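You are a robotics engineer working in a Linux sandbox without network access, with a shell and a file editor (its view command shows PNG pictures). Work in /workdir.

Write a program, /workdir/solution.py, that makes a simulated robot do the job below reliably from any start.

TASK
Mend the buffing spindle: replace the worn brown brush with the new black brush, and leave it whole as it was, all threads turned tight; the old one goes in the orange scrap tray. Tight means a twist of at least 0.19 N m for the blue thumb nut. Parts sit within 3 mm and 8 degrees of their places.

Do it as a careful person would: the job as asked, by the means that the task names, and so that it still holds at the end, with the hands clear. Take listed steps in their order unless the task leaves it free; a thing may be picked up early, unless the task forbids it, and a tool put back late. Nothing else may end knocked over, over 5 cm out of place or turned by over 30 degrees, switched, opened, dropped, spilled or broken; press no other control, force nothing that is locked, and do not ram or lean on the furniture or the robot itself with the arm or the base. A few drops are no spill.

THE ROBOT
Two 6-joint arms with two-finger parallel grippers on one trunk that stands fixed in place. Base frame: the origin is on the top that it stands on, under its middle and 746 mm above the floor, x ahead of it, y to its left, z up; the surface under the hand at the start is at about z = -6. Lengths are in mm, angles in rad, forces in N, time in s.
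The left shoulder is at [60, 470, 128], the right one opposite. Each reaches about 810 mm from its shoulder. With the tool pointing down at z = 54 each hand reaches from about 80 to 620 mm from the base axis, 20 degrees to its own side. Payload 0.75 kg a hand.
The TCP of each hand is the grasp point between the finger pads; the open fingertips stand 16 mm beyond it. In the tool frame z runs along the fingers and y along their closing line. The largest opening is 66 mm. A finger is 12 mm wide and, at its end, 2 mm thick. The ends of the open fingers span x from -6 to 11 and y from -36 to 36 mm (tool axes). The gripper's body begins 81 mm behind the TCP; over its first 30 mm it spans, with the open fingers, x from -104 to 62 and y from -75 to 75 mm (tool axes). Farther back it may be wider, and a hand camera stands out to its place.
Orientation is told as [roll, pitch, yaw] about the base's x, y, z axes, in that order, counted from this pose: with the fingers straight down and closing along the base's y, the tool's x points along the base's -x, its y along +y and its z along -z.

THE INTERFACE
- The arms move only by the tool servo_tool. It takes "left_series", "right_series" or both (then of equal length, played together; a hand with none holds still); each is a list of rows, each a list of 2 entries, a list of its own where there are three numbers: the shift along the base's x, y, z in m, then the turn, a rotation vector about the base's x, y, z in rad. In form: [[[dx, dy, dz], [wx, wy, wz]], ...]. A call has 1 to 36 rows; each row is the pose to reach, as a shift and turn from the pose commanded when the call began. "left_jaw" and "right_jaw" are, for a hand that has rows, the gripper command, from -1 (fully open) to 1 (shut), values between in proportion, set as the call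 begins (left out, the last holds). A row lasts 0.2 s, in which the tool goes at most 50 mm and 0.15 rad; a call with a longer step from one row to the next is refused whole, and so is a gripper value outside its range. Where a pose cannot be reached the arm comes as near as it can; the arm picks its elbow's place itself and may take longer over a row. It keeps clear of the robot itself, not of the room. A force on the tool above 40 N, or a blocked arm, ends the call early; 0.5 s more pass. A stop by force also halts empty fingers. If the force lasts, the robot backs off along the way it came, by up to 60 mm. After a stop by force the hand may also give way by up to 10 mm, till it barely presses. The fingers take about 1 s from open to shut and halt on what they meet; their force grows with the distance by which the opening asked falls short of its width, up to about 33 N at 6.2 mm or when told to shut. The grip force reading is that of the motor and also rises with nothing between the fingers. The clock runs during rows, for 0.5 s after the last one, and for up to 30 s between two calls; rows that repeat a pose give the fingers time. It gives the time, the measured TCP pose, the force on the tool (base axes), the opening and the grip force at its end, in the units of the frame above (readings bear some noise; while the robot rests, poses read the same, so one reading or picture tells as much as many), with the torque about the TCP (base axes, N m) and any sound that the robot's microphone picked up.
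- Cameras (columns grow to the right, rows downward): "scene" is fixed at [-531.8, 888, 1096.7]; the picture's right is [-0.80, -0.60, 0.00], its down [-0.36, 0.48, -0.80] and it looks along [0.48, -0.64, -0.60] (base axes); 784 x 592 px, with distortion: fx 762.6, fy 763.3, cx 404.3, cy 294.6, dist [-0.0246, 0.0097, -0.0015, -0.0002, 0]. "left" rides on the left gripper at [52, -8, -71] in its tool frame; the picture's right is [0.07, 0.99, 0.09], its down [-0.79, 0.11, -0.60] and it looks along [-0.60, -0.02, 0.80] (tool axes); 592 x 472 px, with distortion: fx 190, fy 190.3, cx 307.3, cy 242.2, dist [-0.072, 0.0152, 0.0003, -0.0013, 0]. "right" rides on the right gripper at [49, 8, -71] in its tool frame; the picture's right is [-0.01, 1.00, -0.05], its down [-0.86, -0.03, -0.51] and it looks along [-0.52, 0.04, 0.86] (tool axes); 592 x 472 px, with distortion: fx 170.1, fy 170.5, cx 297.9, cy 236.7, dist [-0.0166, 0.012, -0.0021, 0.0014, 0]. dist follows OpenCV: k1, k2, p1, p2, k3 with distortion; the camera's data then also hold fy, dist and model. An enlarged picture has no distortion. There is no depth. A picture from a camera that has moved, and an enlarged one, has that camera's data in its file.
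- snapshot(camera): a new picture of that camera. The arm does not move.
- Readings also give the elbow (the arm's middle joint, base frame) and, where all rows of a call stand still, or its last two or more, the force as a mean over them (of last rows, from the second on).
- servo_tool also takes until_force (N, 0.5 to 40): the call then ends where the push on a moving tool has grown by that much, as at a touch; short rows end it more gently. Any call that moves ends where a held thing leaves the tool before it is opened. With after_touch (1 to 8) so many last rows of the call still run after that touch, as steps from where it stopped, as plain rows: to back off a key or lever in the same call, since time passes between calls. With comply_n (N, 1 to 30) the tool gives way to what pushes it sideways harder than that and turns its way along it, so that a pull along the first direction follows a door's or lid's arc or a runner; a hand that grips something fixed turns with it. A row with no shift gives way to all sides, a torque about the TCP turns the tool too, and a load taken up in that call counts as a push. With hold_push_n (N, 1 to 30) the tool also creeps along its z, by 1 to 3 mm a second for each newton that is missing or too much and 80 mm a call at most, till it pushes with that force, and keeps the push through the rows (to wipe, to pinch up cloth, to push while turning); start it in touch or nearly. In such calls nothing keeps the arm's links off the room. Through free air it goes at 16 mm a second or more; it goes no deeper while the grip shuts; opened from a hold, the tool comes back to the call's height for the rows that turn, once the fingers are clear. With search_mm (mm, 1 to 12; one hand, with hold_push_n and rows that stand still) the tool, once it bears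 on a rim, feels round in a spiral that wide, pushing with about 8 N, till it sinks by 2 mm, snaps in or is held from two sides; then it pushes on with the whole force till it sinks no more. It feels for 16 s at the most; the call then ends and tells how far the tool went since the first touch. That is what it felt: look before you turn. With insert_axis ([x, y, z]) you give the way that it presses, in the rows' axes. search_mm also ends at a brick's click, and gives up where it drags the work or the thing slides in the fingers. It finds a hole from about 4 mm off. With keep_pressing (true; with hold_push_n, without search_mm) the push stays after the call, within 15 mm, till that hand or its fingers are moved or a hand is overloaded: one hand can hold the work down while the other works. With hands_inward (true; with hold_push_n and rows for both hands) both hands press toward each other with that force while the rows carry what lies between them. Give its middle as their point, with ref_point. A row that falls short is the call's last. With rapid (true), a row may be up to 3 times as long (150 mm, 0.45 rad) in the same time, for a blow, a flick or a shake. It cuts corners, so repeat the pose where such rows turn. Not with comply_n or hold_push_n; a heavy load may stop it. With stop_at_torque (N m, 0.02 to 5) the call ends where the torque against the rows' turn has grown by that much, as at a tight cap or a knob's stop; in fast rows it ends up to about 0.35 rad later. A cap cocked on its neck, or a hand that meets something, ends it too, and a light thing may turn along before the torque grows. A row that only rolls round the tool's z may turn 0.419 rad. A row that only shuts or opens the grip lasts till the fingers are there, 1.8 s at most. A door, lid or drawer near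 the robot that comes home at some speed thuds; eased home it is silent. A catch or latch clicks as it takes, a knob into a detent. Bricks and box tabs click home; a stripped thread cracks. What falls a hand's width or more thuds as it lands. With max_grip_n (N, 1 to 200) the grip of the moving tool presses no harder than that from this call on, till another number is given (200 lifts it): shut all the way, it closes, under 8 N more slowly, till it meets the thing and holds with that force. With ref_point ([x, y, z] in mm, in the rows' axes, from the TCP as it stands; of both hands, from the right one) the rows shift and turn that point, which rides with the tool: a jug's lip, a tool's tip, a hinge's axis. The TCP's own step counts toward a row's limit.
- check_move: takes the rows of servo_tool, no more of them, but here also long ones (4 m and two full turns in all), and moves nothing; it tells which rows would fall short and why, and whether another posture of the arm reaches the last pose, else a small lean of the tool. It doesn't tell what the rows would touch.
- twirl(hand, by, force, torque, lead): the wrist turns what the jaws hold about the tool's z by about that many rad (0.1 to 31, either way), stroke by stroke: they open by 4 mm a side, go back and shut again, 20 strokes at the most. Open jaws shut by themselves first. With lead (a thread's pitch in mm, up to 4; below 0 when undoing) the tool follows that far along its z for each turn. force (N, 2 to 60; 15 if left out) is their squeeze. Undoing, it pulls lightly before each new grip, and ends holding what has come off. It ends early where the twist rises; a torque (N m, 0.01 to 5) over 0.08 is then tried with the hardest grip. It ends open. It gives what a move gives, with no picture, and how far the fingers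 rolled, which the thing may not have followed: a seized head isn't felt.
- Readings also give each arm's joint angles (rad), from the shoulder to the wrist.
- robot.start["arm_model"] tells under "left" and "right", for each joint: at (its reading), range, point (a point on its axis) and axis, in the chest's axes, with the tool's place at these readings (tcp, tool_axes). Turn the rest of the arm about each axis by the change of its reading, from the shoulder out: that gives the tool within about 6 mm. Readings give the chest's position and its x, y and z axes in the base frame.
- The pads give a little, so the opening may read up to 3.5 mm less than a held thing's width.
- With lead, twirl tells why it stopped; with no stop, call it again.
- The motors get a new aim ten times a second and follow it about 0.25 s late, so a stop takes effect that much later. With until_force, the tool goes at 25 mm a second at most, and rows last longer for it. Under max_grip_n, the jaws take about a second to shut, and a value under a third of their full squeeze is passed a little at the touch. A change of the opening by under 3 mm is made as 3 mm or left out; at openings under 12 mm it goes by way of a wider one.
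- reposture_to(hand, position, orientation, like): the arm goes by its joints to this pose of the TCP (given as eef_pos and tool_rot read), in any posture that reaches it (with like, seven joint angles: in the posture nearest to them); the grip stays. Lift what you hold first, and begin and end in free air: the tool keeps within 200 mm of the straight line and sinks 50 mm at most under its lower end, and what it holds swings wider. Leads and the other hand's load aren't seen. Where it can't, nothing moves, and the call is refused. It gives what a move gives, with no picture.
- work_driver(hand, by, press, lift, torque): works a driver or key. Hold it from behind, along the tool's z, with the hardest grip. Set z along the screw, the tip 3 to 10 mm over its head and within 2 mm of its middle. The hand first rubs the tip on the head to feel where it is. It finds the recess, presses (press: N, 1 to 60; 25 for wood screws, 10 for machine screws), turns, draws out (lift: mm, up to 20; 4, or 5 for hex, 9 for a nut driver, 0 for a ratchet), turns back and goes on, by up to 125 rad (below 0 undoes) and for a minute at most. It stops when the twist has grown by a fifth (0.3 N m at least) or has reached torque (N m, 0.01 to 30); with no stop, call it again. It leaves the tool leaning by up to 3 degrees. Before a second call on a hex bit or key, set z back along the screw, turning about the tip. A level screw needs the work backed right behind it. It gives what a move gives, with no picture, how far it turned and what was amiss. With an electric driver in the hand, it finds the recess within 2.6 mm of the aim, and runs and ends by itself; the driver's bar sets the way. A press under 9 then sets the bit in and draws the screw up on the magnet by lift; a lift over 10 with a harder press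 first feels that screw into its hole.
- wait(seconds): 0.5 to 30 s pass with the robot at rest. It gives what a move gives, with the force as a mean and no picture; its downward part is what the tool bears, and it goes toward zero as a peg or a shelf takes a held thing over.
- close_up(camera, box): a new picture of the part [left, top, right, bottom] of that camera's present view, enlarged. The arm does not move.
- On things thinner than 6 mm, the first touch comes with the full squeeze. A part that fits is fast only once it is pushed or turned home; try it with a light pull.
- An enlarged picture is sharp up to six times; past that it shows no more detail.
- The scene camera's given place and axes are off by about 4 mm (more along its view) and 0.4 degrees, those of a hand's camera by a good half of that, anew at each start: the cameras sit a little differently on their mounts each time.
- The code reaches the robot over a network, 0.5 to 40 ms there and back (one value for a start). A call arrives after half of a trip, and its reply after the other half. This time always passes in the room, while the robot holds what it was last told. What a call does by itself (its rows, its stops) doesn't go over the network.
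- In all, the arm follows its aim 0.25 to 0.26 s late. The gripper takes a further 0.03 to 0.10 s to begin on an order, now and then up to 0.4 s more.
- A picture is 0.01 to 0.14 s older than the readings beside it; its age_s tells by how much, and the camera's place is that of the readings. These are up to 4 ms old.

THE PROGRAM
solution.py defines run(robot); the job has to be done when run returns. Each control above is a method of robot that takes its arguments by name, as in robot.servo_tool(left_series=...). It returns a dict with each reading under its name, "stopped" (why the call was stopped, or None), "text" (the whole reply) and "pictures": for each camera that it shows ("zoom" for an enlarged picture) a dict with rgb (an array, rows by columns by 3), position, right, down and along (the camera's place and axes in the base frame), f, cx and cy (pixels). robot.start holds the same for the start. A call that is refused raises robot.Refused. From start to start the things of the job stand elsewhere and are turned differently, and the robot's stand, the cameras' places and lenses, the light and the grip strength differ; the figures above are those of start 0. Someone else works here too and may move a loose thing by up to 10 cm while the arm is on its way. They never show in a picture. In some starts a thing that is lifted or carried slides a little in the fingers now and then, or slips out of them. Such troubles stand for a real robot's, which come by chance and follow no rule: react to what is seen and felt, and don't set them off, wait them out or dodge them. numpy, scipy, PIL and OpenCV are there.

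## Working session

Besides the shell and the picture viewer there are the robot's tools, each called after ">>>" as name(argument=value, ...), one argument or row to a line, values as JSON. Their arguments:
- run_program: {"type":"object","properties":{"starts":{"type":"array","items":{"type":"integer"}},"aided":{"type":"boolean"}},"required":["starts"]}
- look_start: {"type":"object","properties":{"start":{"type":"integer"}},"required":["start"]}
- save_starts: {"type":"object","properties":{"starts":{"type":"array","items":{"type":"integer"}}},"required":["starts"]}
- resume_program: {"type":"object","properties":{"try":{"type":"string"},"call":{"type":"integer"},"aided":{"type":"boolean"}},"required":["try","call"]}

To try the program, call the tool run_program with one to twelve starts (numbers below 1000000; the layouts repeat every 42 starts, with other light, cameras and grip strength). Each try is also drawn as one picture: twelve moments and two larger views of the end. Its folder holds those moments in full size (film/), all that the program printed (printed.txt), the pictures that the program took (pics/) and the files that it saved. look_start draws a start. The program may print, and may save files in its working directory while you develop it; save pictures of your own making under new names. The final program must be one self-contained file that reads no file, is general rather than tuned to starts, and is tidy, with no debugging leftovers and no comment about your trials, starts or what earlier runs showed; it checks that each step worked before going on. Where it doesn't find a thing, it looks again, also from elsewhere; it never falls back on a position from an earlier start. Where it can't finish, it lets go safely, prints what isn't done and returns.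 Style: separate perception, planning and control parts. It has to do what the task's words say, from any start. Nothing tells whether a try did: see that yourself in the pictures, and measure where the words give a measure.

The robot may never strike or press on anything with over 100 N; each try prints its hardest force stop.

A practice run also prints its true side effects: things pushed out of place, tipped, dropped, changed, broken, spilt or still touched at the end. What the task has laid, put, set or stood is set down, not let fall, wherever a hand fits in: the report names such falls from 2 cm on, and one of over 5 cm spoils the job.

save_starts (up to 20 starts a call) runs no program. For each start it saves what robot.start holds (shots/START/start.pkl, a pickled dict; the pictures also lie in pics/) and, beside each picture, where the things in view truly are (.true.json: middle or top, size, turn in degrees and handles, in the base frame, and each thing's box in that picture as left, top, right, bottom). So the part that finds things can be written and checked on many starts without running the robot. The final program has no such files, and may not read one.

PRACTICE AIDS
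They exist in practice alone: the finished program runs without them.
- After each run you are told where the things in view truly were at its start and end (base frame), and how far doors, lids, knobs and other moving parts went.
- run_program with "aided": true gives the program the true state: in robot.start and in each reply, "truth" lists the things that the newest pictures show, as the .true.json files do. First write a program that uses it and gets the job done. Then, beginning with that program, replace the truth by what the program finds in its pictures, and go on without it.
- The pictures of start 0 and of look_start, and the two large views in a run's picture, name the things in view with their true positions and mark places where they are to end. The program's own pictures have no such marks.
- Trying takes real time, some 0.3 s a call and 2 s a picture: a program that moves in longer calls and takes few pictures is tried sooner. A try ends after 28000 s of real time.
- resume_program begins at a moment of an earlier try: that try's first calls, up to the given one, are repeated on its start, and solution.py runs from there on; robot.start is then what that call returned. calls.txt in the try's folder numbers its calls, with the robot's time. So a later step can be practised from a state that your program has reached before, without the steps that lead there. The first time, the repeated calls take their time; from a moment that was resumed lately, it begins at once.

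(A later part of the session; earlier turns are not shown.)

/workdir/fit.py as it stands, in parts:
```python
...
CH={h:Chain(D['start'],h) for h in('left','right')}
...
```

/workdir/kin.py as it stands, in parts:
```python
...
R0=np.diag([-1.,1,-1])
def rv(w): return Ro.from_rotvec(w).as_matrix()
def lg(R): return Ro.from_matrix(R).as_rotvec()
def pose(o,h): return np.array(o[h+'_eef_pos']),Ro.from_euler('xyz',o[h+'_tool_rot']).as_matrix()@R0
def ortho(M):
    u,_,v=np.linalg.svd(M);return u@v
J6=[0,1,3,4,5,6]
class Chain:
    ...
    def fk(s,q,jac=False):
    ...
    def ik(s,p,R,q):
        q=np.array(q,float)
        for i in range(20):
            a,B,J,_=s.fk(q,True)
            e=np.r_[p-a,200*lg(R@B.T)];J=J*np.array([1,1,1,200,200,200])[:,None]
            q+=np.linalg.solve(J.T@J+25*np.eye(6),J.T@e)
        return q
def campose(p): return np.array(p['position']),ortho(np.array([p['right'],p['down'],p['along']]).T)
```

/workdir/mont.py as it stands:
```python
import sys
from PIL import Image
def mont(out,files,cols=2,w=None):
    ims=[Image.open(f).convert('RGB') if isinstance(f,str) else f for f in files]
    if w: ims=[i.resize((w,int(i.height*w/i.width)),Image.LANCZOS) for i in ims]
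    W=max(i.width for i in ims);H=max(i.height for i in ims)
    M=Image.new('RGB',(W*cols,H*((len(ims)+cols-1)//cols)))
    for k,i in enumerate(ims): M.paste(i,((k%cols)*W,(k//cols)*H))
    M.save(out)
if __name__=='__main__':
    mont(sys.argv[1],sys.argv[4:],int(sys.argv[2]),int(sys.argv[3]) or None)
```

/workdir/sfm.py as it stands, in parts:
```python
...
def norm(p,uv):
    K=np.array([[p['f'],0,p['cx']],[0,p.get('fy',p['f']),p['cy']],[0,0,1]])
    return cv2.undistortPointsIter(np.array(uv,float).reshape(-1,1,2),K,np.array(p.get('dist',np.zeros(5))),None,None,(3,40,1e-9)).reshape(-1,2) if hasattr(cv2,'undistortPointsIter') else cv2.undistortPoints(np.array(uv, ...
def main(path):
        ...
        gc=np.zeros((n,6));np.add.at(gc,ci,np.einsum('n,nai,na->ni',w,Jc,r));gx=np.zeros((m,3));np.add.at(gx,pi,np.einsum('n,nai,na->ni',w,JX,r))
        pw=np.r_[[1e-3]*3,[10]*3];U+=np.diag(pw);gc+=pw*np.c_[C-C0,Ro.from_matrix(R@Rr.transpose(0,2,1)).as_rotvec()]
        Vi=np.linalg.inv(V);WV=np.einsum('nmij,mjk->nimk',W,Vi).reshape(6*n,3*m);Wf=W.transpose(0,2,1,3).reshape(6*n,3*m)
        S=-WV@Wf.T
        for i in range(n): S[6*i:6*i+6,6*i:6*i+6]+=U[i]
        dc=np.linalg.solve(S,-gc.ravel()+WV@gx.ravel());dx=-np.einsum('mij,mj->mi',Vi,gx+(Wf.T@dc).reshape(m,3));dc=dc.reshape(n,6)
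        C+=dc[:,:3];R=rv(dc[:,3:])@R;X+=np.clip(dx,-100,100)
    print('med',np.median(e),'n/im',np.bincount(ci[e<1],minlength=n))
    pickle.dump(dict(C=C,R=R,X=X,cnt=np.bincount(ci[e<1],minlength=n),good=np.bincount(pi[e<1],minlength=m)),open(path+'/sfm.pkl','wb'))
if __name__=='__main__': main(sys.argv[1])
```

```bash
cd /workdir; cat > fit3.py <<'E'
exec(open('fit.py').read().split("def model")[0])
EXT={}
for h in CH:
    ts=[];Rs=[]
    for l in L:
        if l['h']==h:
            p,R=pose(l['r'],h);c,Rc=campose(l['pic']);ts.append(R.T@(c-p));Rs.append(R.T@Rc)
    EXT[h]=(np.median(ts,0),ortho(np.mean(Rs,0)))
    for l in L:
        if l['h']==h:
            c,Rc=campose(l['pic']);R=Rc@EXT[h][1].T;l['q']=CH[h].ik(c-R@EXT[h][0],R,l['q'])
            J=CH[h].fk(l['q'],True)[2];l['tau']=J.T@np.r_[np.array(l['r'][h+'_wrist_force'])*1e-3,l['r'][h+'_moment']]
def model(x,l,dq=0):
    a,B=CH[l['h']].fk(l['q']+x[:6]*.01+dq);tc,Rc=EXT[l['h']]
    return a+B@(tc+x[6:9]),B@rv(x[9:12]*0.01)@Rc
def one(x,i,dq=0):
    l=L[i];G=rv(x[0:3]*0.01)
    c,R=model(x[7:19] if l['h']=='left' else x[19:],l,dq)
    return np.r_[c-(G@(S['C'][i]-[300,0,0])*(1+x[6]*0.01)+x[3:6]+[300,0,0]),300*lg(R@(G@S['R'][i]).T)]
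idx=[i for i in range(len(L)) if S['cnt'][i]>=90]
r=least_squares(lambda x:np.r_[np.ravel([one(x,i) for i in idx]),x*0.02],np.zeros(31),max_nfev=10);print(r.x)
for i in idx:
    l=L[i]
    d=least_squares(lambda d:one(r.x,i,d*.001),np.zeros(6)).x
    if i%44>=16: print(i,'dq mrad',d.round(0),'tau',l['tau'].round(1),'dir',np.sign(l['q']-L[i-1]['q']).astype(int))
E
python3 fit3.py runs/007_start21 | head -48
```

```text
[ 1.26  1.15  1.26 -3.65  5.39  0.76  1.71 -2.05 -0.12 -0.65  4.03  6.46  0.84  0.09  0.05 -3.63 -0.23 -0.17 -0.87  0.77 -0.15 -0.62 -1.67  4.58 -2.3  -0.66  0.38  0.89  0.05 -0.22 -2.49]
16 dq mrad [-1. -0.  0.  1.  1. -2.] tau [-2.2 -3.4 -4.6 -0.7 -2.2  0.1] dir [-1  1 -1 -1 -1  1]
17 dq mrad [-1.  0. -1.  0.  0. -2.] tau [-0.5  0.8  2.7 -0.2  1.7  0.1] dir [ 1 -1  1 -1 -1 -1]
18 dq mrad [-1. -0.  0. -0. -0. -1.] tau [-0.9  0.8  2.9 -0.3  1.8 -0. ] dir [-1 -1  1  1 -1 -1]
19 dq mrad [-1. -1.  1.  0. -0. -1.] tau [-0.4 -3.1 -5.   0.1 -2.7  0.2] dir [ 1  1 -1 -1  1  1]
20 dq mrad [-1.  0. -1.  0.  2. -2.] tau [-1.2 -3.2 -4.4 -0.3 -2.1  0.1] dir [-1 -1  1 -1  1 -1]
21 dq mrad [-1. -1.  1. -0. -0. -2.] tau [-0.9  0.7  2.4 -0.2  1.5  0.1] dir [-1 -1  1  1 -1  1]
23 dq mrad [-0. -2.  1.  1.  1.  2.] tau [ 0.6  0.7  2.7 -0.3  1.3  0. ] dir [-1  1 -1  1  1 -1]
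24 dq mrad [-5.  1. -1.  4. -0. -5.] tau [-0.1 -0.3 -1.9 -0.  -0.8  0. ] dir [ 1 -1  1 -1 -1  1]
25 dq mrad [ 1.  0. -0.  1. -1.  1.] tau [ 0.   0.4  2.2 -0.1  1.1 -0.1] dir [ 1  1 -1  1  1  1]
26 dq mrad [-2. -5.  3.  4.  0. -3.] tau [-0.1 -0.8 -1.3 -0.1 -0.3  0. ] dir [-1 -1  1 -1 -1 -1]
27 dq mrad [ 1.  2. -5.  0.  4.  1.] tau [-0.1  0.5  2.5 -0.   1.6  0. ] dir [ 1  1 -1 -1  1  1]
29 dq mrad [ 0. -1.  2.  0. -1.  3.] tau [-0.3  1.   2.5 -0.1  1.1  0. ] dir [-1  1 -1 -1  1 -1]
31 dq mrad [ 1.  1. -2. -1.  1.  1.] tau [-0.1  0.6  2.5 -0.1  1.4  0. ] dir [ 1  1 -1  1  1 -1]
32 dq mrad [ 1. -2.  7. -4. -7.  1.] tau [0.5 0.7 2.5 0.2 1.9 0.1] dir [-1  1 -1  1 -1 -1]
33 dq mrad [-1. -0.  3. -1. -5. -1.] tau [ 0.3 -0.1 -2.1 -0.2 -1.   0. ] dir [-1 -1  1 -1 -1  1]
36 dq mrad [ 2.  3. -7. -1.  5.  3.] tau [ 0.1  0.5  2.3 -0.1  1.7 -0. ] dir [ 1  1 -1  1 -1  1]
37 dq mrad [-1.  1. -3.  1.  5. -0.] tau [ 0.5 -0.  -2.4  0.4 -1.5 -0. ] dir [-1 -1  1  1 -1 -1]
38 dq mrad [-2. -2.  4.  1. -2. -0.] tau [ 0.2 -0.1 -2.2  0.1 -1.5  0. ] dir [ 1 -1  1 -1  1  1]
39 dq mrad [-1.  1. -3.  1.  3.  1.] tau [ 0.2  0.3  2.3 -0.   1.2  0. ] dir [-1  1 -1  1  1 -1]
40 dq mrad [-1. -2. -1.  4.  1. -3.] tau [-0.1 -0.4  0.3  0.   0.5  0. ] dir [ 1  1  1 -1 -1  1]
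41 dq mrad [ 2. -2.  4.  0. -6.  2.] tau [0.2 0.6 2.4 0.1 1.4 0. ] dir [ 1  1 -1 -1  1 -1]
42 dq mrad [-2. -1.  2.  2. -1. -1.] tau [-0.1 -0.3 -2.5 -0.  -1.7  0. ] dir [-1 -1  1  1 -1 -1]
43 dq mrad [-0. -2.  2.  3.  1. -8.] tau [0.1 0.5 2.3 0.2 1.5 0.1] dir [ 1  1 -1 -1 -1  1]
60 dq mrad [-0.  0. -1.  1.  1. -1.] tau [ 0.   0.2 -2.5  0.  -1.9 -0. ] dir [-1  1  1  1 -1 -1]
61 dq mrad [ 0.  0.  0. -1. -1.  1.] tau [0.  0.6 2.6 0.  1.5 0. ] dir [ 1 -1  1 -1 -1  1]
62 dq mrad [-1. -1.  1.  0. -2. -1.] tau [ 0.1  0.  -2.7 -0.  -2.  -0. ] dir [ 1  1 -1  1  1  1]
63 dq mrad [ 1. -0.  2. -1. -3.  1.] tau [ 0.   1.1  2.4  0.   1.1 -0. ] dir [-1 -1  1  1 -1 -1]
64 dq mrad [ 1.  1.  1. -2. -2.  2.] tau [ 0.1 -1.2 -0.9 -0.1  0.1 -0. ] dir [ 1  1 -1 -1  1  1]
65 dq mrad [ 0.  1.  0. -1. -2.  1.] tau [-0.3  0.6  1.4 -0.2  0.6 -0. ] dir [ 1  1  1  1 -1  1]
66 dq mrad [ 1. -1.  4. -2. -4.  2.] tau [-0.1  1.1  0.9 -0.3 -0.3  0. ] dir [-1 -1  1  1  1 -1]
67 dq mrad [-1.  0. -1.  1. -1. -2.] tau [-0.1 -0.7 -0.7 -0.1  0.1  0. ] dir [ 1 -1  1 -1 -1  1]
69 dq mrad [ 1. -1.  3. -1. -3.  2.] tau [ 0.6  0.4  2.2 -0.   1.5 -0. ] dir [ 1  1 -1  1 -1 -1]
70 dq mrad [-1. -2.  3.  0. -2. -1.] tau [-0.2  0.2 -2.   0.2 -1.6  0. ] dir [ 1 -1  1 -1  1  1]
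71 dq mrad [-1. -1.  0.  1.  0. -0.] tau [ 0.3  0.7  0.7  0.3 -0.2 -0. ] dir [-1 -1 -1 -1  1 -1]
74 dq mrad [-1.  0.  0.  1. -1. -2.] tau [-0.1 -0.2 -2.2  0.  -1.2  0. ] dir [-1 -1  1 -1 -1 -1]
75 dq mrad [ 2.  1. -2. -1.  1.  6.] tau [ 0.1  0.8  2.4 -0.2  1.6  0.1] dir [-1  1 -1  1  1 -1]
76 dq mrad [-1. -1. -2.  1.  4. -3.] tau [-0.1 -0.2 -1.6 -0.1 -0.6  0. ] dir [ 1 -1  1 -1 -1  1]
77 dq mrad [-0. -0. -1.  1.  1.  0.] tau [-0.   0.1  1.9 -0.1  1.1 -0. ] dir [ 1  1 -1  1  1  1]
79 dq mrad [-2.  0.  0. -1. -0. -2.] tau [-0.1 -0.2 -1.6  0.1 -0.9  0. ] dir [-1 -1  1  1 -1 -1]
80 dq mrad [-1. -2.  3.  1. -4. -2.] tau [-0.5  0.3  2.1 -0.1  1.4  0. ] dir [ 1  1 -1 -1 -1  1]
81 dq mrad [-1.  1. -4.  2.  4. -1.] tau [ 0.4 -0.2 -1.9  0.1 -0.9 -0. ] dir [-1 -1  1 -1 -1  1]
82 dq mrad [-0. -3.  3.  1. -2. -1.] tau [-0.1  0.2  1.7 -0.1  0.8 -0. ] dir [ 1  1 -1  1  1 -1]
84 dq mrad [-2. -1. -1.  2. -0. -4.] tau [ 0.1 -0.8 -0.7  0.1  0.3 -0. ] dir [ 1 -1  1 -1 -1  1]
85 dq mrad [-0.  0. -0. -1. -1.  1.] tau [ 0.   0.4  1.9 -0.1  1.   0. ] dir [-1  1 -1  1  1  1]
87 dq mrad [-2. -0. -3.  2.  3. -4.] tau [-0.1  0.6  2.  -0.1  1.1 -0. ] dir [ 1  1 -1  1 -1  1]
```

```bash
cd /workdir; sed -i 's/good=np.bincount(pi\[e<1\],minlength=m))/good=np.bincount(pi[e<1],minlength=m),ci=ci,pi=pi,uv=uv,e=e)/' sfm.py; (python3 sfm.py runs/007_start8 >/dev/null;  python3 sfm.py runs/007_start21 >/dev/null)
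cat > fit4.py <<'E'
exec(open('fit3.py').read().split("def model")[0])
ci,pi,uv=S['ci'],S['pi'],S['uv'];k=(S['e']<2)&(S['good'][pi]>=4);ci,pi,uv=ci[k],pi[k],uv[k];n=len(L);m=len(S['X'])
print('free cost',np.log1p((S['e'][k]/.5)**2).sum(),len(ci))
arm=np.array([l['h']=='right' for l in L]).astype(int)
for l in L:
    p,R,J,P=CH[l['h']].fk(l['q'],True)
    pts=[(P[1]+P[2])/2,(P[2]+P[4])/2,P[4]+(p-P[4])*0.45];ms=[0.8,0.75,0.8];tau=np.zeros(6)
    for j,first in zip(range(1,5),(0,1,2,2)):
        tau[j]=sum(m_*9.81e-3*np.cross(c-P[j],[0,0,-1])@J[3:,j] for c,m_ in list(zip(pts,ms))[first:])
    l['g']=tau;l['links']=np.array([P[2]-P[1],P[4]-P[2],p-P[4]])
names=dict(off=(6,4),g=(4,1),cam=(3,3),camr=(3,.5),intr=(4,1),base=(3,3),tilt=(2,1),ln=(2,1));sl={};N=0
for a,(b,c) in names.items(): sl[a]=slice(N,N+b);N+=b
def model(x,l):
    ch=CH[l['h']]
    a,B=ch.fk(l['q']+x[sl['off']]*.01+np.r_[0,x[sl['g']],0]*l['g']*.01);tc,Rc=EXT[l['h']]
    a=a+x[sl['ln']]@l['links'][:2]*.01
    T=rv(np.r_[x[sl['tilt']],0]*.01);a=T@(a-ch.pt[1])+ch.pt[1]+x[sl['base']];B=T@B
    return a+B@(tc+x[sl['cam']]),B@rv(x[sl['camr']]*0.01)@Rc
def solve(use):
    sig=np.concatenate([[c if a in use else 1e-4]*b for a,(b,c) in names.items()]*2)
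    x=np.zeros((2,N));X=S['X'].copy()
    for it in range(22):
        PP=[model(x[arm[i]],l) for i,l in enumerate(L)];C=np.array([a for a,b in PP]);R=np.array([b for a,b in PP])
        if it in(0,8):
            G=np.zeros((n,6,2*N))
            for i,l in enumerate(L):
                for j in range(N):
                    c,r=model(x[arm[i]]+np.eye(N)[j]*.01,l);G[i,:,arm[i]*N+j]=np.r_[c-C[i],lg(r@R[i].T)]*100
        Y=np.einsum('nji,nj->ni',R[ci],X[pi]-C[ci]);z=np.maximum(Y[:,2],20)
        Ji=np.stack([uv*2,np.tile([1.,0],(len(z),1)),np.tile([0,1.],(len(z),1)),uv*2*(uv**2).sum(1)[:,None]],2)
        r=(Y[:,:2]/z[:,None]-uv)*200+np.einsum('nak,nk->na',Ji,x[arm[ci]][:,sl['intr']]);e=np.linalg.norm(r,axis=1);sc=max(0.5,20*0.65**it);w=1/(1+(e/sc)**2)/.09
        P=np.zeros((len(z),2,3));P[:,0,0]=P[:,1,1]=200/z;P[:,:,2]=-200*Y[:,:2]/z[:,None]**2
        JX=np.einsum('nab,ncb->nac',P,R[ci]);Jc=np.concatenate([-JX,np.cross(JX,(X[pi]-C[ci])[:,None,:])],2)@G[ci]
        for a in(0,1): Jc[arm[ci]==a,:,a*N+sl['intr'].start:a*N+sl['intr'].stop]=Ji[arm[ci]==a]
        Jw=Jc*w[:,None,None]
        U=Jw.reshape(-1,2*N).T@Jc.reshape(-1,2*N)+np.diag(1/sig**2);gc=Jw.reshape(-1,2*N).T@r.ravel()+x.ravel()/sig**2
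        V=np.zeros((m,3,3));np.add.at(V,pi,np.einsum('n,nai,naj->nij',w,JX,JX));V+=np.eye(3)*1e-4
        W=np.zeros((m,2*N,3));np.add.at(W,pi,Jw.transpose(0,2,1)@JX);gx=np.zeros((m,3));np.add.at(gx,pi,np.einsum('n,nai,na->ni',w,JX,r))
        Vi=np.linalg.inv(V);WV=W@Vi;H=U-np.einsum('mik,mjk->ij',WV,W)
        dc=np.linalg.solve(H,-gc+np.einsum('mik,mk->i',WV,gx));dx=-np.einsum('mij,mj->mi',Vi,gx+np.einsum('mik,i->mk',W,dc))
        x+=dc.reshape(2,N);X+=np.clip(dx,-100,100)
    print(use,'cost',np.log1p((e/.5)**2).sum().round())
    sd=np.sqrt(np.diag(np.linalg.inv(H))).reshape(2,N)
    for a in(0,1): print('   ',' '.join(f'{u}{x[a][sl[u]]}' for u in use))
    print(' sd',' '.join(f'{u}{sd[a][sl[u]]}' for u in use))
b=['off','cam','camr']
for use in(b,b+['intr'],b+['g'],b+['intr','g'],list(names)): solve(use)
E
export OMP_NUM_THREADS=1; python3 fit4.py runs/007_start8 & python3 fit4.py runs/007_start21 > /tmp/o; wait; cat /tmp/o
```

```text
Traceback (most recent call last):
  File "/workdir/fit4.py", line 1, in <module>
    exec(open('fit3.py').read().split("def model")[0])
    ~~~~^^^^^^^^^^^^^^^^^^^^^^^^^^^^^^^^^^^^^^^^^^^^^^
  File "<string>", line 1
    exec(open('fit.py').read().split("
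                                     ^
SyntaxError: unterminated string literal (detected at line 1)
Traceback (most recent call last):
  File "/workdir/fit4.py", line 1, in <module>
    exec(open('fit3.py').read().split("def model")[0])
    ~~~~^^^^^^^^^^^^^^^^^^^^^^^^^^^^^^^^^^^^^^^^^^^^^^
  File "<string>", line 1
    exec(open('fit.py').read().split("
                                     ^
SyntaxError: unterminated string literal (detected at line 1)
```

```bash
cd /workdir; sed -i '1s/.*/exec(open("fit3.py").read().split("\\ndef model")[0])/' fit4.py; export OMP_NUM_THREADS=1; python3 fit4.py runs/007_start8 & python3 fit4.py runs/007_start21 > /tmp/o; wait; cat /tmp/o
```

```text
free cost 6214.5469746226145 13056
['off', 'cam', 'camr'] cost 7374.0
    off[-1.73 -0.02 -1.1   7.2  -0.84 -1.08] cam[-1.52 -0.2  -0.49] camr[ 0.29 -0.35  0.02]
    off[-1.39 -0.13  0.06  0.71  1.56 -2.97] cam[ 2.39  0.88 -0.68] camr[-0.41  0.54 -0.05]
 sd off[0.01 0.02 0.02 0.01 0.02 0.49] cam[0.06 0.25 0.11] camr[0.01 0.01 0.49]
['off', 'cam', 'camr', 'intr'] cost 7343.0
    off[-1.74 -0.04 -1.04  7.2  -0.9  -1.13] cam[-1.21 -0.61 -0.2 ] camr[ 0.29 -0.3   0.03] intr[ 0.05 -0.3  -0.34 -0.06]
    off[-1.41 -0.12  0.07  0.71  1.54 -2.96] cam[ 2.16  0.94 -0.44] camr[-0.39  0.56 -0.05] intr[-0.04 -0.01  0.03 -0.04]
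 sd off[0.01 0.02 0.02 0.01 0.02 0.49] cam[0.12 0.25 0.12] camr[0.01 0.02 0.49] intr[0.03 0.06 0.06 0.02]
['off', 'cam', 'camr', 'g'] cost 7324.0
    off[-1.7  -0.15 -0.23  7.2  -0.89 -1.06] cam[-1.42 -0.09 -0.3 ] camr[ 0.29 -0.41  0.02] g[ 0.   -0.21  0.07  0.25]
    off[-1.32 -0.2   0.46  0.7   1.43 -2.97] cam[ 2.37  0.95 -0.91] camr[-0.39  0.56 -0.05] g[ 0.   -0.08 -0.54  0.1 ]
 sd off[0.01 0.03 0.1  0.01 0.03 0.49] cam[0.06 0.25 0.15] camr[0.01 0.02 0.49] g[0.   0.02 0.06 0.06]
['off', 'cam', 'camr', 'intr', 'g'] cost 7290.0
    off[-1.72 -0.03 -0.24  7.2  -0.92 -1.1 ] cam[-1.15 -0.44  0.23] camr[ 0.3  -0.3   0.02] intr[-0.01 -0.22 -0.49 -0.08] g[-0.01 -0.22  0.1   0.35]
    off[-1.38 -0.17  0.49  0.7   1.41 -2.97] cam[ 2.14  0.99 -0.6 ] camr[-0.37  0.58 -0.05] intr[-0.04 -0.    0.01 -0.05] g[ 0.   -0.08 -0.51  0.12]
 sd off[0.02 0.03 0.1  0.01 0.03 0.49] cam[0.12 0.25 0.17] camr[0.01 0.03 0.49] intr[0.04 0.06 0.06 0.02] g[0.   0.02 0.06 0.06]
['off', 'g', 'cam', 'camr', 'intr', 'base', 'tilt', 'ln'] cost 6988.0
    off[-1.99  0.04 -0.18  7.19 -1.15 -1.09] g[ 0.   -0.19  0.12  0.46] cam[-1.05 -1.39 -0.32] camr[ 0.25 -0.41  0.04] intr[ 0.22 -0.53 -0.19  0.01] base[-2.34  0.39  0.64] tilt[-0.66 -0.24] ln[-0.64 -0.3 ]
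    off[-0.52  0.09  0.25  0.71  1.53 -2.77] g[ 0.03 -0.03 -0.28  0.14] cam[ 2.57  1.51 -3.54] camr[-0.28  0.81 -0.06] intr[ 0.3  -0.35 -0.09  0.07] base[ 2.32 -0.44 -0.85] tilt[ 0.15 -0.96] ln[-0.37 -0.14]
 sd off[0.3  0.05 0.13 0.01 0.03 0.49] g[0.   0.03 0.08 0.07] cam[0.17 0.26 0.39] camr[0.01 0.03 0.49] intr[0.04 0.06 0.07 0.02] base[2.27 2.18 2.48] tilt[0.35 0.37] ln[0.25 0.25]
free cost 6204.989244918377 12125
['off', 'cam', 'camr'] cost 11561.0
    off[-2.08 -0.22  0.04  4.07  5.85  1.84] cam[ 0.43  0.58 -3.04] camr[-0.1   0.12 -0.04]
    off[ 1.13 -0.04  0.05 -1.91  3.82 -4.63] cam[-1.47  1.35  1.3 ] camr[-0.02 -0.   -0.09]
 sd off[0.01 0.02 0.03 0.01 0.03 0.49] cam[0.05 0.24 0.13] camr[0.01 0.02 0.49]
['off', 'cam', 'camr', 'intr'] cost 11522.0
    off[-2.1  -0.23  0.02  4.07  5.88  1.8 ] cam[ 1.    0.59 -3.16] camr[-0.09  0.19 -0.04] intr[ 0.16 -0.02 -0.44 -0.06]
    off[ 1.13 -0.06  0.05 -1.92  3.82 -4.65] cam[-0.39  1.33  0.83] camr[-0.04 -0.23 -0.09] intr[0.32 0.05 0.16 0.18]
 sd off[0.01 0.02 0.03 0.01 0.03 0.5 ] cam[0.13 0.25 0.14] camr[0.01 0.03 0.49] intr[0.04 0.06 0.08 0.02]
['off', 'cam', 'camr', 'g'] cost 11466.0
    off[-2.04  0.07  1.5   4.08  5.9   1.86] cam[ 0.62  0.96 -2.92] camr[-0.09  0.05 -0.04] g[-0.02 -0.47 -0.01  0.31]
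    off[ 1.13 -0.1   0.32 -1.92  3.92 -4.61] cam[-1.49  1.36  2.27] camr[-0.04 -0.04 -0.09] g[ 0.   -0.1   0.91  0.35]
 sd off[0.02 0.04 0.18 0.01 0.04 0.49] cam[0.05 0.24 0.17] camr[0.01 0.02 0.49] g[0.   0.05 0.07 0.1 ]
['off', 'cam', 'camr', 'intr', 'g'] cost 11420.0
    off[-2.03  0.13  1.2   4.09  5.87  1.78] cam[ 0.85  0.81 -2.7 ] camr[-0.06  0.16 -0.04] intr[ 0.06 -0.18 -0.4  -0.08] g[-0.02 -0.39 -0.03  0.29]
    off[ 1.13 -0.29  0.74 -1.94  3.81 -4.64] cam[-0.32  1.35  1.99] camr[-0.06 -0.24 -0.09] intr[0.33 0.04 0.13 0.22] g[ 0.02 -0.17  0.99  0.59]
 sd off[0.02 0.04 0.19 0.01 0.04 0.5 ] cam[0.14 0.25 0.2 ] camr[0.01 0.03 0.49] intr[0.04 0.06 0.09 0.02] g[0.   0.05 0.07 0.1 ]
['off', 'g', 'cam', 'camr', 'intr', 'base', 'tilt', 'ln'] cost 11648.0
    off[-2.92  1.14 12.43  4.01  6.97  2.04] g[-0.05 -4.23  0.1   4.95] cam[ 0.28  0.43 -9.72] camr[-0.18 -0.75 -0.04] intr[ 0.55 -0.94  1.36  0.03] base[-3.33 -9.13 -2.  ] tilt[-0.05 -2.43] ln[-1.9  -3.56]
    off[ 2.25 -1.65  4.14 -2.01  3.96 -4.56] g[ 0.09 -0.95  0.13  1.18] cam[-1.67  0.87 -2.94] camr[-0.03 -0.58 -0.08] intr[ 0.6  -0.4   1.48  0.26] base[3.69 8.95 0.8 ] tilt[ 0.16 -2.64] ln[-1.81 -0.61]
 sd off[0.26 0.07 0.25 0.01 0.05 0.5 ] g[0.01 0.06 0.09 0.12] cam[0.17 0.26 0.41] camr[0.01 0.04 0.49] intr[0.05 0.07 0.11 0.03] base[2.18 2.13 2.26] tilt[0.3  0.28] ln[0.22 0.21]
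```

```bash
cd /workdir; python3 - <<'E'
s=open('fit4.py').read()
s=s.replace("ln=(2,1))","ln=(2,1),gain=(6,1),quad=(6,1),play=(6,.5),fr=(6,.2),dirn=(6,.3))")
s=s.replace("*l['g']*.01)","*l['g']*.01+.01*(x[sl['gain']]*(l['q']-QM)+x[sl['quad']]*(l['q']-QM)**2+x[sl['play']]*np.tanh(l['g']/.05)+x[sl['fr']]*l['tau']+x[sl['dirn']]*l['dir']))")
s=s.replace("names=dict","QM=np.mean([l['q'] for l in L],0)\nfor i,l in enumerate(L): l['dir']=np.tanh((l['q']-L[i-1]['q'])/.03)\nnames=dict")
s=s.replace("for use in(b,b+['intr'],b+['g'],b+['intr','g'],list(names))","for use in(b+['gain'],b+['gain','quad'],b+['play'],b+['fr'],b+['dirn'],b+['g','play','gain'])")
s=s.replace("    print(' sd'","    0 and print(' sd'")
open('fit5.py','w').write(s)
E
export OMP_NUM_THREADS=1; python3 fit5.py runs/007_start8 & python3 fit5.py runs/007_start21 > /tmp/o; wait; cat /tmp/o
```

```text
free cost 6214.5469746226145 13056
['off', 'cam', 'camr', 'gain'] cost 7298.0
    off[-1.71 -0.31 -0.75  7.21 -0.97 -1.06] cam[-1.37 -0.27 -0.26] camr[ 0.3  -0.38  0.02] gain[ 0.06 -0.15 -0.22  0.02 -0.04  0.06]
    off[-1.24 -0.28  0.26  0.7   1.45 -2.97] cam[ 2.21  1.06 -0.94] camr[-0.38  0.57 -0.06] gain[-0.   -0.07 -0.11  0.38 -0.05 -0.02]
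['off', 'cam', 'camr', 'gain', 'quad'] cost 7229.0
    off[-1.72 -0.43 -0.63  7.21 -0.99 -1.1 ] cam[-1.38 -0.27 -0.11] camr[ 0.29 -0.39  0.02] gain[ 0.01 -0.03 -0.15 -0.01 -0.07  0.06] quad[-0.24 -0.12  0.08 -0.32  0.15  0.08]
    off[-1.2  -0.27  0.3   0.67  1.35 -2.94] cam[ 2.22  1.1  -1.05] camr[-0.37  0.59 -0.06] gain[-0.01 -0.04 -0.09  0.46 -0.03 -0.01] quad[-0.11  0.03  0.01  1.44  0.06 -0.05]
['off', 'cam', 'camr', 'play'] cost 7344.0
    off[-1.72 -0.03 -1.1   7.21 -0.79 -1.06] cam[-1.46 -0.13 -0.82] camr[ 0.28 -0.38  0.02] play[ 0.   -0.   -0.02 -0.   -0.03  0.  ]
    off[-1.37 -0.17  0.1   0.7   1.5  -2.99] cam[ 2.36  0.86 -1.04] camr[-0.39  0.57 -0.05] play[ 0.   -0.    0.   -0.05  0.01  0.  ]
['off', 'cam', 'camr', 'fr'] cost 7347.0
    off[-1.73 -0.03 -1.09  7.2  -0.85 -1.08] cam[-1.48 -0.2  -0.4 ] camr[ 0.28 -0.36  0.02] fr[-0.01 -0.02  0.01  0.03 -0.02 -0.15]
    off[-1.4  -0.14  0.07  0.71  1.55 -2.98] cam[ 2.42  0.86 -0.67] camr[-0.41  0.53 -0.05] fr[ 0.    0.01 -0.   -0.07 -0.   -0.21]
['off', 'cam', 'camr', 'dirn'] cost 7257.0
    off[-1.72 -0.04 -1.18  7.21 -0.76 -1.08] cam[-1.61 -0.07 -0.57] camr[ 0.29 -0.33  0.02] dirn[ 0.02  0.02  0.03 -0.03  0.01  0.  ]
    off[-1.4  -0.13  0.04  0.72  1.58 -2.98] cam[ 2.42  0.84 -0.9 ] camr[-0.41  0.53 -0.05] dirn[ 0.02 -0.02 -0.02  0.01  0.    0.  ]
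['off', 'cam', 'camr', 'g', 'play', 'gain'] cost 7220.0
    off[-1.67 -0.96  0.71  7.21 -0.94 -1.04] cam[-1.35 -0.35 -0.7 ] camr[ 0.29 -0.41  0.02] g[ 0.13 -0.42  1.55  0.57] play[ 0.   -0.02  0.01 -0.   -0.1   0.  ] gain[ 0.04 -1.01 -0.36  1.17 -0.32  0.06]
    off[-1.2  -1.11  1.48  0.69  1.42 -2.97] cam[ 2.25  1.16 -1.27] camr[-0.37  0.56 -0.06] g[ 0.15 -0.34  0.72 -0.29] play[ 0.   -0.02  0.02  0.01  0.04  0.  ] gain[-0.02 -0.99 -0.21  1.02 -0.25 -0.02]
free cost 6204.989244918377 12125
['off', 'cam', 'camr', 'gain'] cost 11470.0
    off[-2.03 -0.19 -0.15  4.11  6.06  1.84] cam[ 0.56  1.06 -2.77] camr[-0.07  0.08 -0.04] gain[ 0.26  0.23  0.27 -0.02  0.23 -0.03]
    off[ 1.1  -0.12 -0.09 -1.91  4.08 -4.56] cam[-1.22  1.33  1.94] camr[-0.05 -0.01 -0.09] gain[ 0.22  0.27  0.19 -0.58  0.02  0.05]
['off', 'cam', 'camr', 'gain', 'quad'] cost 11518.0
    off[-1.98 -0.4  -0.54  3.79  6.46  2.  ] cam[ 1.15  1.83 -3.77] camr[-0.09  0.11 -0.06] gain[ 0.69  1.05  0.3  -0.45  0.19  0.1 ] quad[ 0.02 -1.26  2.24  0.74  0.21 -0.06]
    off[ 1.12 -0.3  -0.4  -1.89  4.3  -4.53] cam[-0.59  1.2   1.51] camr[-0.07 -0.08 -0.09] gain[ 0.53  0.87  0.91 -0.42  0.36  0.12] quad[-0.14 -0.1  -0.12 -0.44  1.01  0.02]
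['off', 'cam', 'camr', 'play'] cost 11504.0
    off[-2.03 -0.23  0.09  4.07  5.83  1.86] cam[ 0.48  0.71 -3.22] camr[-0.1   0.1  -0.04] play[ 0.   -0.    0.   -0.01 -0.03  0.  ]
    off[ 1.17 -0.05 -0.08 -1.89  4.01 -4.58] cam[-1.45  1.35  1.67] camr[-0.05 -0.06 -0.09] play[ 0.   -0.   -0.    0.08 -0.02  0.  ]
['off', 'cam', 'camr', 'fr'] cost 11434.0
    off[-2.09 -0.17 -0.03  4.06  5.89  1.87] cam[ 0.4   0.34 -3.22] camr[-0.11  0.12 -0.03] fr[ 0.02 -0.   -0.    0.01 -0.01  0.23]
    off[ 1.11 -0.09  0.04 -1.91  3.85 -4.62] cam[-1.52  1.38  1.44] camr[-0.02  0.   -0.09] fr[-0.08  0.01 -0.01  0.16  0.03  0.01]
['off', 'cam', 'camr', 'dirn'] cost 11310.0
    off[-2.07 -0.12 -0.31  4.13  6.23  1.83] cam[ 0.38  0.67 -3.69] camr[-0.1   0.07 -0.04] dirn[ 0.02 -0.03 -0.01 -0.02  0.04 -0.06]
    off[ 1.1  -0.15 -0.06 -1.88  3.98 -4.6 ] cam[-1.48  1.41  1.16] camr[-0.02 -0.02 -0.09] dirn[ 0.02  0.01 -0.   -0.06  0.01 -0.01]
['off', 'cam', 'camr', 'g', 'play', 'gain'] cost 10852.0
    off[-2.03  2.87 10.62  4.01  6.34  2.09] cam[ 1.4   1.98 -2.65] camr[-0.09 -0.02 -0.06] g[-0.72 -3.07 -1.7   8.82] play[ 0.    0.04  0.17 -0.18 -0.06  0.  ] gain[ 0.65  4.19  0.02 -2.01  2.1   0.08]
    off[ 1.4  -3.05  2.57 -1.89  4.27 -4.49] cam[-0.72  1.71  1.19] camr[-0.03 -0.09 -0.09] g[ 0.56 -0.89 -0.65  1.26] play[ 0.   -0.05  0.04  0.08 -0.07  0.  ] gain[ 0.41 -2.51  0.64 -0.42  0.24  0.09]
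```

```bash
cd /workdir; python3 - <<'E'
s=open('fit4.py').read()
s=s.split("b=['off'")[0]+"""    return r,e,X
r,e,X=solve(['off','cam','camr'])
from PIL import Image,ImageDraw
from mont import mont
ims=[]
print([ (i,round(float(np.median(e[ci==i])),1)) for i in range(n) if (ci==i).any()])
for i in [0,16,32,36,38,44]:
    p=L[i]['pic'];im=Image.fromarray(p['rgb']);d=ImageDraw.Draw(im)
    for u,q in zip(uv[ci==i],r[ci==i]):
        u=u*p['f']+[p['cx'],p['cy']];d.line([*u,*(u+q*15)],fill='red');d.ellipse([*(u-1),*(u+1)],fill='yellow')
    ims.append(im)
mont('v/a.png',ims,3)
"""
open('fit6.py','w').write(s)
E
python3 fit6.py runs/007_start21
```

```text
free cost 6204.989244918377 12125
['off', 'cam', 'camr'] cost 11561.0
    off[-2.08 -0.22  0.04  4.07  5.85  1.84] cam[ 0.43  0.58 -3.04] camr[-0.1   0.12 -0.04]
    off[ 1.13 -0.04  0.05 -1.91  3.82 -4.63] cam[-1.47  1.35  1.3 ] camr[-0.02 -0.   -0.09]
 sd off[0.01 0.02 0.03 0.01 0.03 0.49] cam[0.05 0.24 0.13] camr[0.01 0.02 0.49]
[(0, 9.5), (1, 10.9), (2, 0.3), (3, 0.3), (4, 0.4), (5, 0.7), (6, 0.3), (7, 0.4), (8, 0.9), (9, 0.4), (10, 0.5), (11, 0.4), (12, 0.5), (13, 0.4), (14, 0.3), (15, 0.3), (16, 0.3), (17, 0.3), (18, 0.3), (19, 0.2), (20, 0.3), (21, 0.3), (22, 0.5), (23, 0.4), (24, 0.4), (25, 0.3), (26, 0.4), (27, 0.4), (28, 0.4), (29, 1.0), (30, 0.4), (31, 0.3), (32, 0.3), (33, 0.4), (34, 0.4), (35, 0.5), (36, 0.4), (37, 0.3), (38, 0.4), (39, 0.3), (40, 0.6), (41, 0.9), (42, 0.3), (43, 1.5), (44, 4.7), (45, 0.3), (46, 0.3), (47, 0.3), (48, 0.3), (49, 0.3), (50, 0.3), (51, 1.9), (52, 0.7), (53, 0.3), (54, 1.0), (55, 0.4), (56, 0.3), (57, 0.3), (58, 0.4), (59, 0.3), (60, 0.3), (61, 0.3), (62, 0.3), (63, 0.3), (64, 0.3), (65, 0.3), (66, 0.3), (67, 0.3), (68, 0.5), (69, 0.3), (70, 0.4), (71, 0.3), (72, 0.2), (73, 0.5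), (74, 0.3), (75, 0.3), (76, 0.3), (77, 0.2), (78, 0.3), (79, 0.4), (80, 0.3), (81, 0.4), (82, 0.3), (83, 0.4), (84, 0.3), (85, 0.3), (86, 0.3), (87, 0.3)]
```

View /workdir/v/a.png

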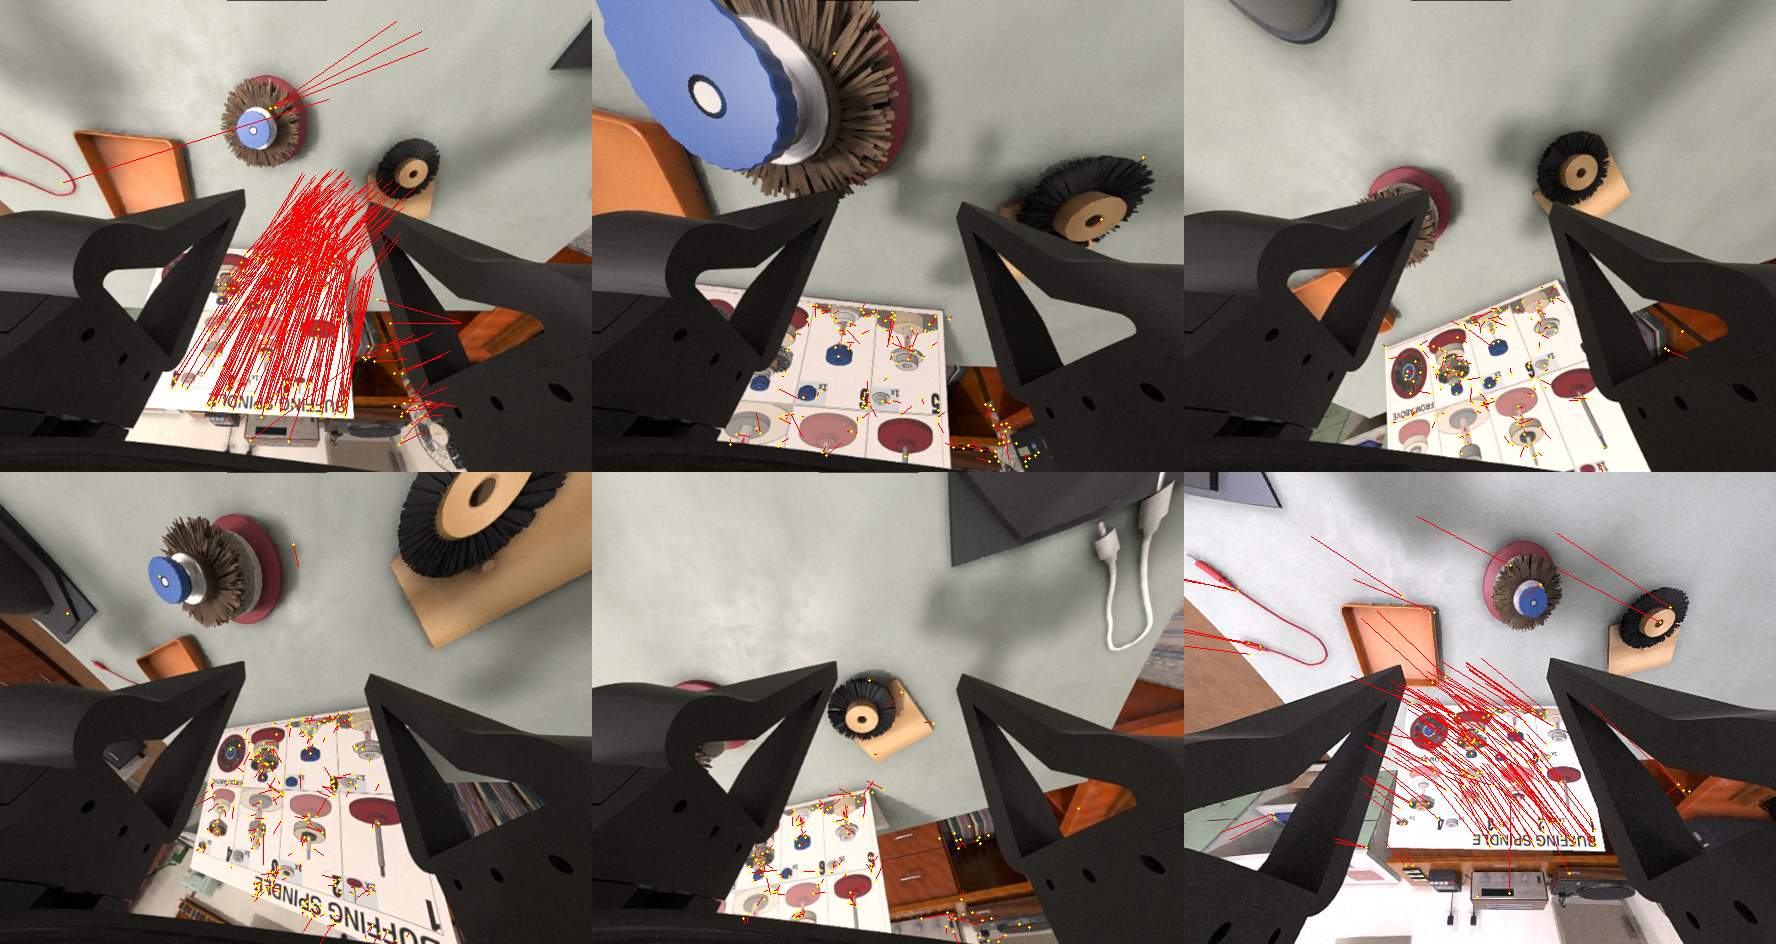

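```bash
cd /workdir; python3 - <<'E'
s=open('fit4.py').read()
s=s.split("b=['off'")[0]+"""    return r,e,X,x
r,e,X,x=solve(['off','cam','camr'])
ok=np.bincount(pi[e<1],minlength=m)>=5
for i in [0,1,2,3,29,41,43,44,45,51,52,54]:
    k=(ci==i)&ok[pi]
    def f(d):
        y=x[arm[i]].copy();y[:6]+=d;c,R=model(y,L[i]);Y=(X[pi[k]]-c)@R
        return ((Y[:,:2]/Y[:,2:]-uv[k])*200).ravel()
    o=least_squares(f,np.zeros(6),loss='soft_l1')
    y=x[arm[i]].copy();c0,R0_=model(y,L[i]);y[:6]+=o.x;c,R=model(y,L[i])
    l=L[i];p,Rr=pose(l['r'],l['h'])
    print(i,k.sum(),'dq',o.x,'dc',c-c0,np.degrees(lg(R@R0_.T)),'res',np.percentile(abs(o.fun),[50,90]),l['q'],l['q']-np.array(l['r'][l['h']+'_joint angles'])[J6],l['pic']['age_s'])
"""
open('fit6.py','w').write(s)
E
python3 fit6.py runs/007_start21; head -20 runs/007_start21/calls.txt | cut -c1-200
```

```text
free cost 6204.989244918377 12125
['off', 'cam', 'camr'] cost 11561.0
    off[-2.08 -0.22  0.04  4.07  5.85  1.84] cam[ 0.43  0.58 -3.04] camr[-0.1   0.12 -0.04]
    off[ 1.13 -0.04  0.05 -1.91  3.82 -4.63] cam[-1.47  1.35  1.3 ] camr[-0.02 -0.   -0.09]
 sd off[0.01 0.02 0.03 0.01 0.03 0.49] cam[0.05 0.24 0.13] camr[0.01 0.02 0.49]
0 179 dq [ 0.18 -6.09 15.32 -0.42 -6.2  -0.18] dc [-1.29  1.15 -8.87] [1.6  0.67 0.04] res [0.23 0.65] [1.12 0.74 0.27 0.   2.11 1.11] [-0.  0. -0. -0. -0. -0.] 0.14
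1 217 dq [-0.01  0.12 -2.78 -0.13  0.12 -0.03] dc [ 1.06 -1.67  6.94] [-1.27 -0.73 -0.01] res [0.17 0.71] [1.12 0.55 0.85 0.   1.76 1.11] [-0. -0.  0.  0. -0. -0.] 0.14
2 152 dq [-0.03  0.2  -0.27 -0.02  0.13 -0.04] dc [ 0.33 -0.26 -0.2 ] [ 0.04  0.01 -0.01] res [0.2  0.65] [1.12 0.54 1.09 0.   1.55 1.11] [-0. -0.  0.  0. -0.  0.] 0.123
3 126 dq [-0.    0.03  0.02 -0.   -0.06 -0.02] dc [ 0.03 -0.04 -0.2 ] [-0.01 -0.   -0.01] res [0.14 0.53] [ 1.12  0.54  1.2  -0.    1.42  1.12] [ 0.  0.  0.  0. -0.  0.] 0.129
29 148 dq [ 0.02 -0.12  0.4  -0.02 -0.3   0.3 ] dc [-0.26  0.11 -0.73] [ 0.   -0.02  0.16] res [0.22 0.71] [ 0.95  0.15  1.45 -0.03  1.53  0.9 ] [-0.  0. -0. -0. -0. -0.] 0.121
41 140 dq [-0.01 -0.21  0.25  0.24 -0.39 -0.05] dc [-0.28 -0.04  0.15] [-0.24 -0.02  0.02] res [0.2  0.84] [0.92 0.32 1.36 0.07 1.48 0.57] [ 0. -0.  0. -0.  0.  0.] 0.134
43 182 dq [ 0.21  0.1   0.19  0.   -0.35 -0.27] dc [-0.59 -0.21 -0.89] [-0.03 -0.03 -0.27] res [0.17 0.58] [ 1.18 -0.04  1.87 -0.05  1.15  0.96] [-0. -0. -0. -0.  0.  0.] 0.139
44 142 dq [-0.25 -0.63  1.87  0.15  0.82 -0.14] dc [-0.05 -2.26 -1.3 ] [-1.04  0.56 -0.02] res [0.2  1.01] [ 1.13  0.49  0.47 -0.    2.16  1.12] [ 0.   -0.    0.01  0.   -0.    0.  ] 0.14
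45 237 dq [-0.06 -0.11  0.25 -0.04 -0.22 -0.07] dc [ 0.24 -0.2  -0.27] [ 0.03 -0.04  0.  ] res [0.13 0.5 ] [ 1.13  0.34  0.97 -0.    1.85  1.12] [ 0. -0.  0.  0. -0. -0.] 0.113
51 98 dq [-0.19 -0.16 -0.11  0.54  0.19 -1.02] dc [ 0.23 -0.57  1.13] [0.18 0.29 0.44] res [0.23 0.77] [1.13 0.28 1.39 0.   1.48 0.53] [ 0. -0.  0. -0.  0.  0.] 0.127
52 155 dq [-0.17 -0.03 -0.11  0.34  0.13 -0.41] dc [ 0.27 -0.23  0.56] [0.09 0.19 0.12] res [0.21 0.64] [1.13 0.28 1.39 0.   1.48 0.82] [ 0. -0.  0.  0.  0.  0.] 0.134
54 127 dq [-0.01  0.16 -0.23  0.03  0.66 -0.01] dc [-0.14 -0.29  0.09] [-0.3   0.15 -0.01] res [0.21 0.72] [ 1.13  0.28  1.39 -0.01  1.49  1.43] [-0. -0. -0. -0. -0.  0.] 0.134
1 2.4 s servo_tool
2 3.3 s servo_tool
3 3.4 s snapshot
4 4.6 s servo_tool
5 4.6 s snapshot
6 5.8 s servo_tool
7 5.8 s snapshot
8 6.9 s servo_tool
9 7.0 s snapshot
10 8.3 s servo_tool
11 8.3 s snapshot
12 9.7 s servo_tool
13 9.7 s snapshot
14 11.1 s servo_tool
15 11.1 s snapshot
16 12.4 s servo_tool
17 12.5 s snapshot
18 13.8 s servo_tool
19 13.8 s snapshot
20 15.2 s servo_tool
```

```bash
cd /workdir; cat > solution.py <<'E'
import sys; sys.path.insert(0,'/workdir')
from kin import *
import pickle
np.set_printoptions(precision=1,suppress=True,linewidth=200)
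def run(robot):
    st=robot.start;h='left';ch=Chain(st,h);log=[]
    def Q(r): return ch.ik(*pose(r,h),np.array(r[h+'_joint angles'])[J6])
    qc=[Q(st)]
    def go(qs,tag='',**k):
        p0,R0_=ch.fk(qc[0]);rows=[]
        for q in qs:
            p,R=ch.fk(q);rows.append([list((p-p0)/1000),list(lg(R@R0_.T))])
        r=robot.servo_tool(**{h+'_series':rows},**k);qc[0]=np.array(qs[-1])
        show(r,tag);return r
    def show(r,tag):
        q=Q(r);J=ch.fk(q,True)[2];tau=J.T@np.r_[np.array(r[h+'_wrist_force'])*1e-3,r[h+'_moment']]
        log.append((tag,qc[0].copy(),q,tau,r[h+'_wrist_force'],r[h+'_moment']))
        print(tag,r['clock'],'q-qc',(q-qc[0])*1000,'tau',tau,'dp',ch.fk(q)[0]-ch.fk(qc[0])[0],r['stopped'] or '')
    robot.servo_tool(right_series=[[[-0.01*i,-0.03*i,0],[0,0,0]] for i in range(1,6)])
    q0=ch.ik(np.array([300,150,240.]),R0,qc[0])
    go(np.linspace(qc[0],q0,16)[1:],'move')
    for i in range(3): show(robot.wait(seconds=0.5),'wait')
    for sg in (1,-1,1,-1):
        go(list(np.linspace(qc[0],q0+sg*0.04,10)[1:])+[q0+sg*0.04],'slow')
        show(robot.wait(seconds=2),'wait')
    for i in range(16): go([qc[0]+0.002],'step')
    for A,n,rep in((0.02,6,1),(0.02,10,1),(0.02,6,2),(0.02,10,2),(0.015,16,2)):
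        for sg in(1,-1):
            go(np.linspace(qc[0],q0+sg*0.04,4)[1:],'away')
            go([q0]+[q0+A*(1-i/n)*(-1)**i for i in range(n) for _ in range(rep)]+[q0,q0],f'dither{A,n,rep}')
    pickle.dump(log,open('log.pkl','wb'))
    print(' '*1500)
E
```

```text
(no output)
```

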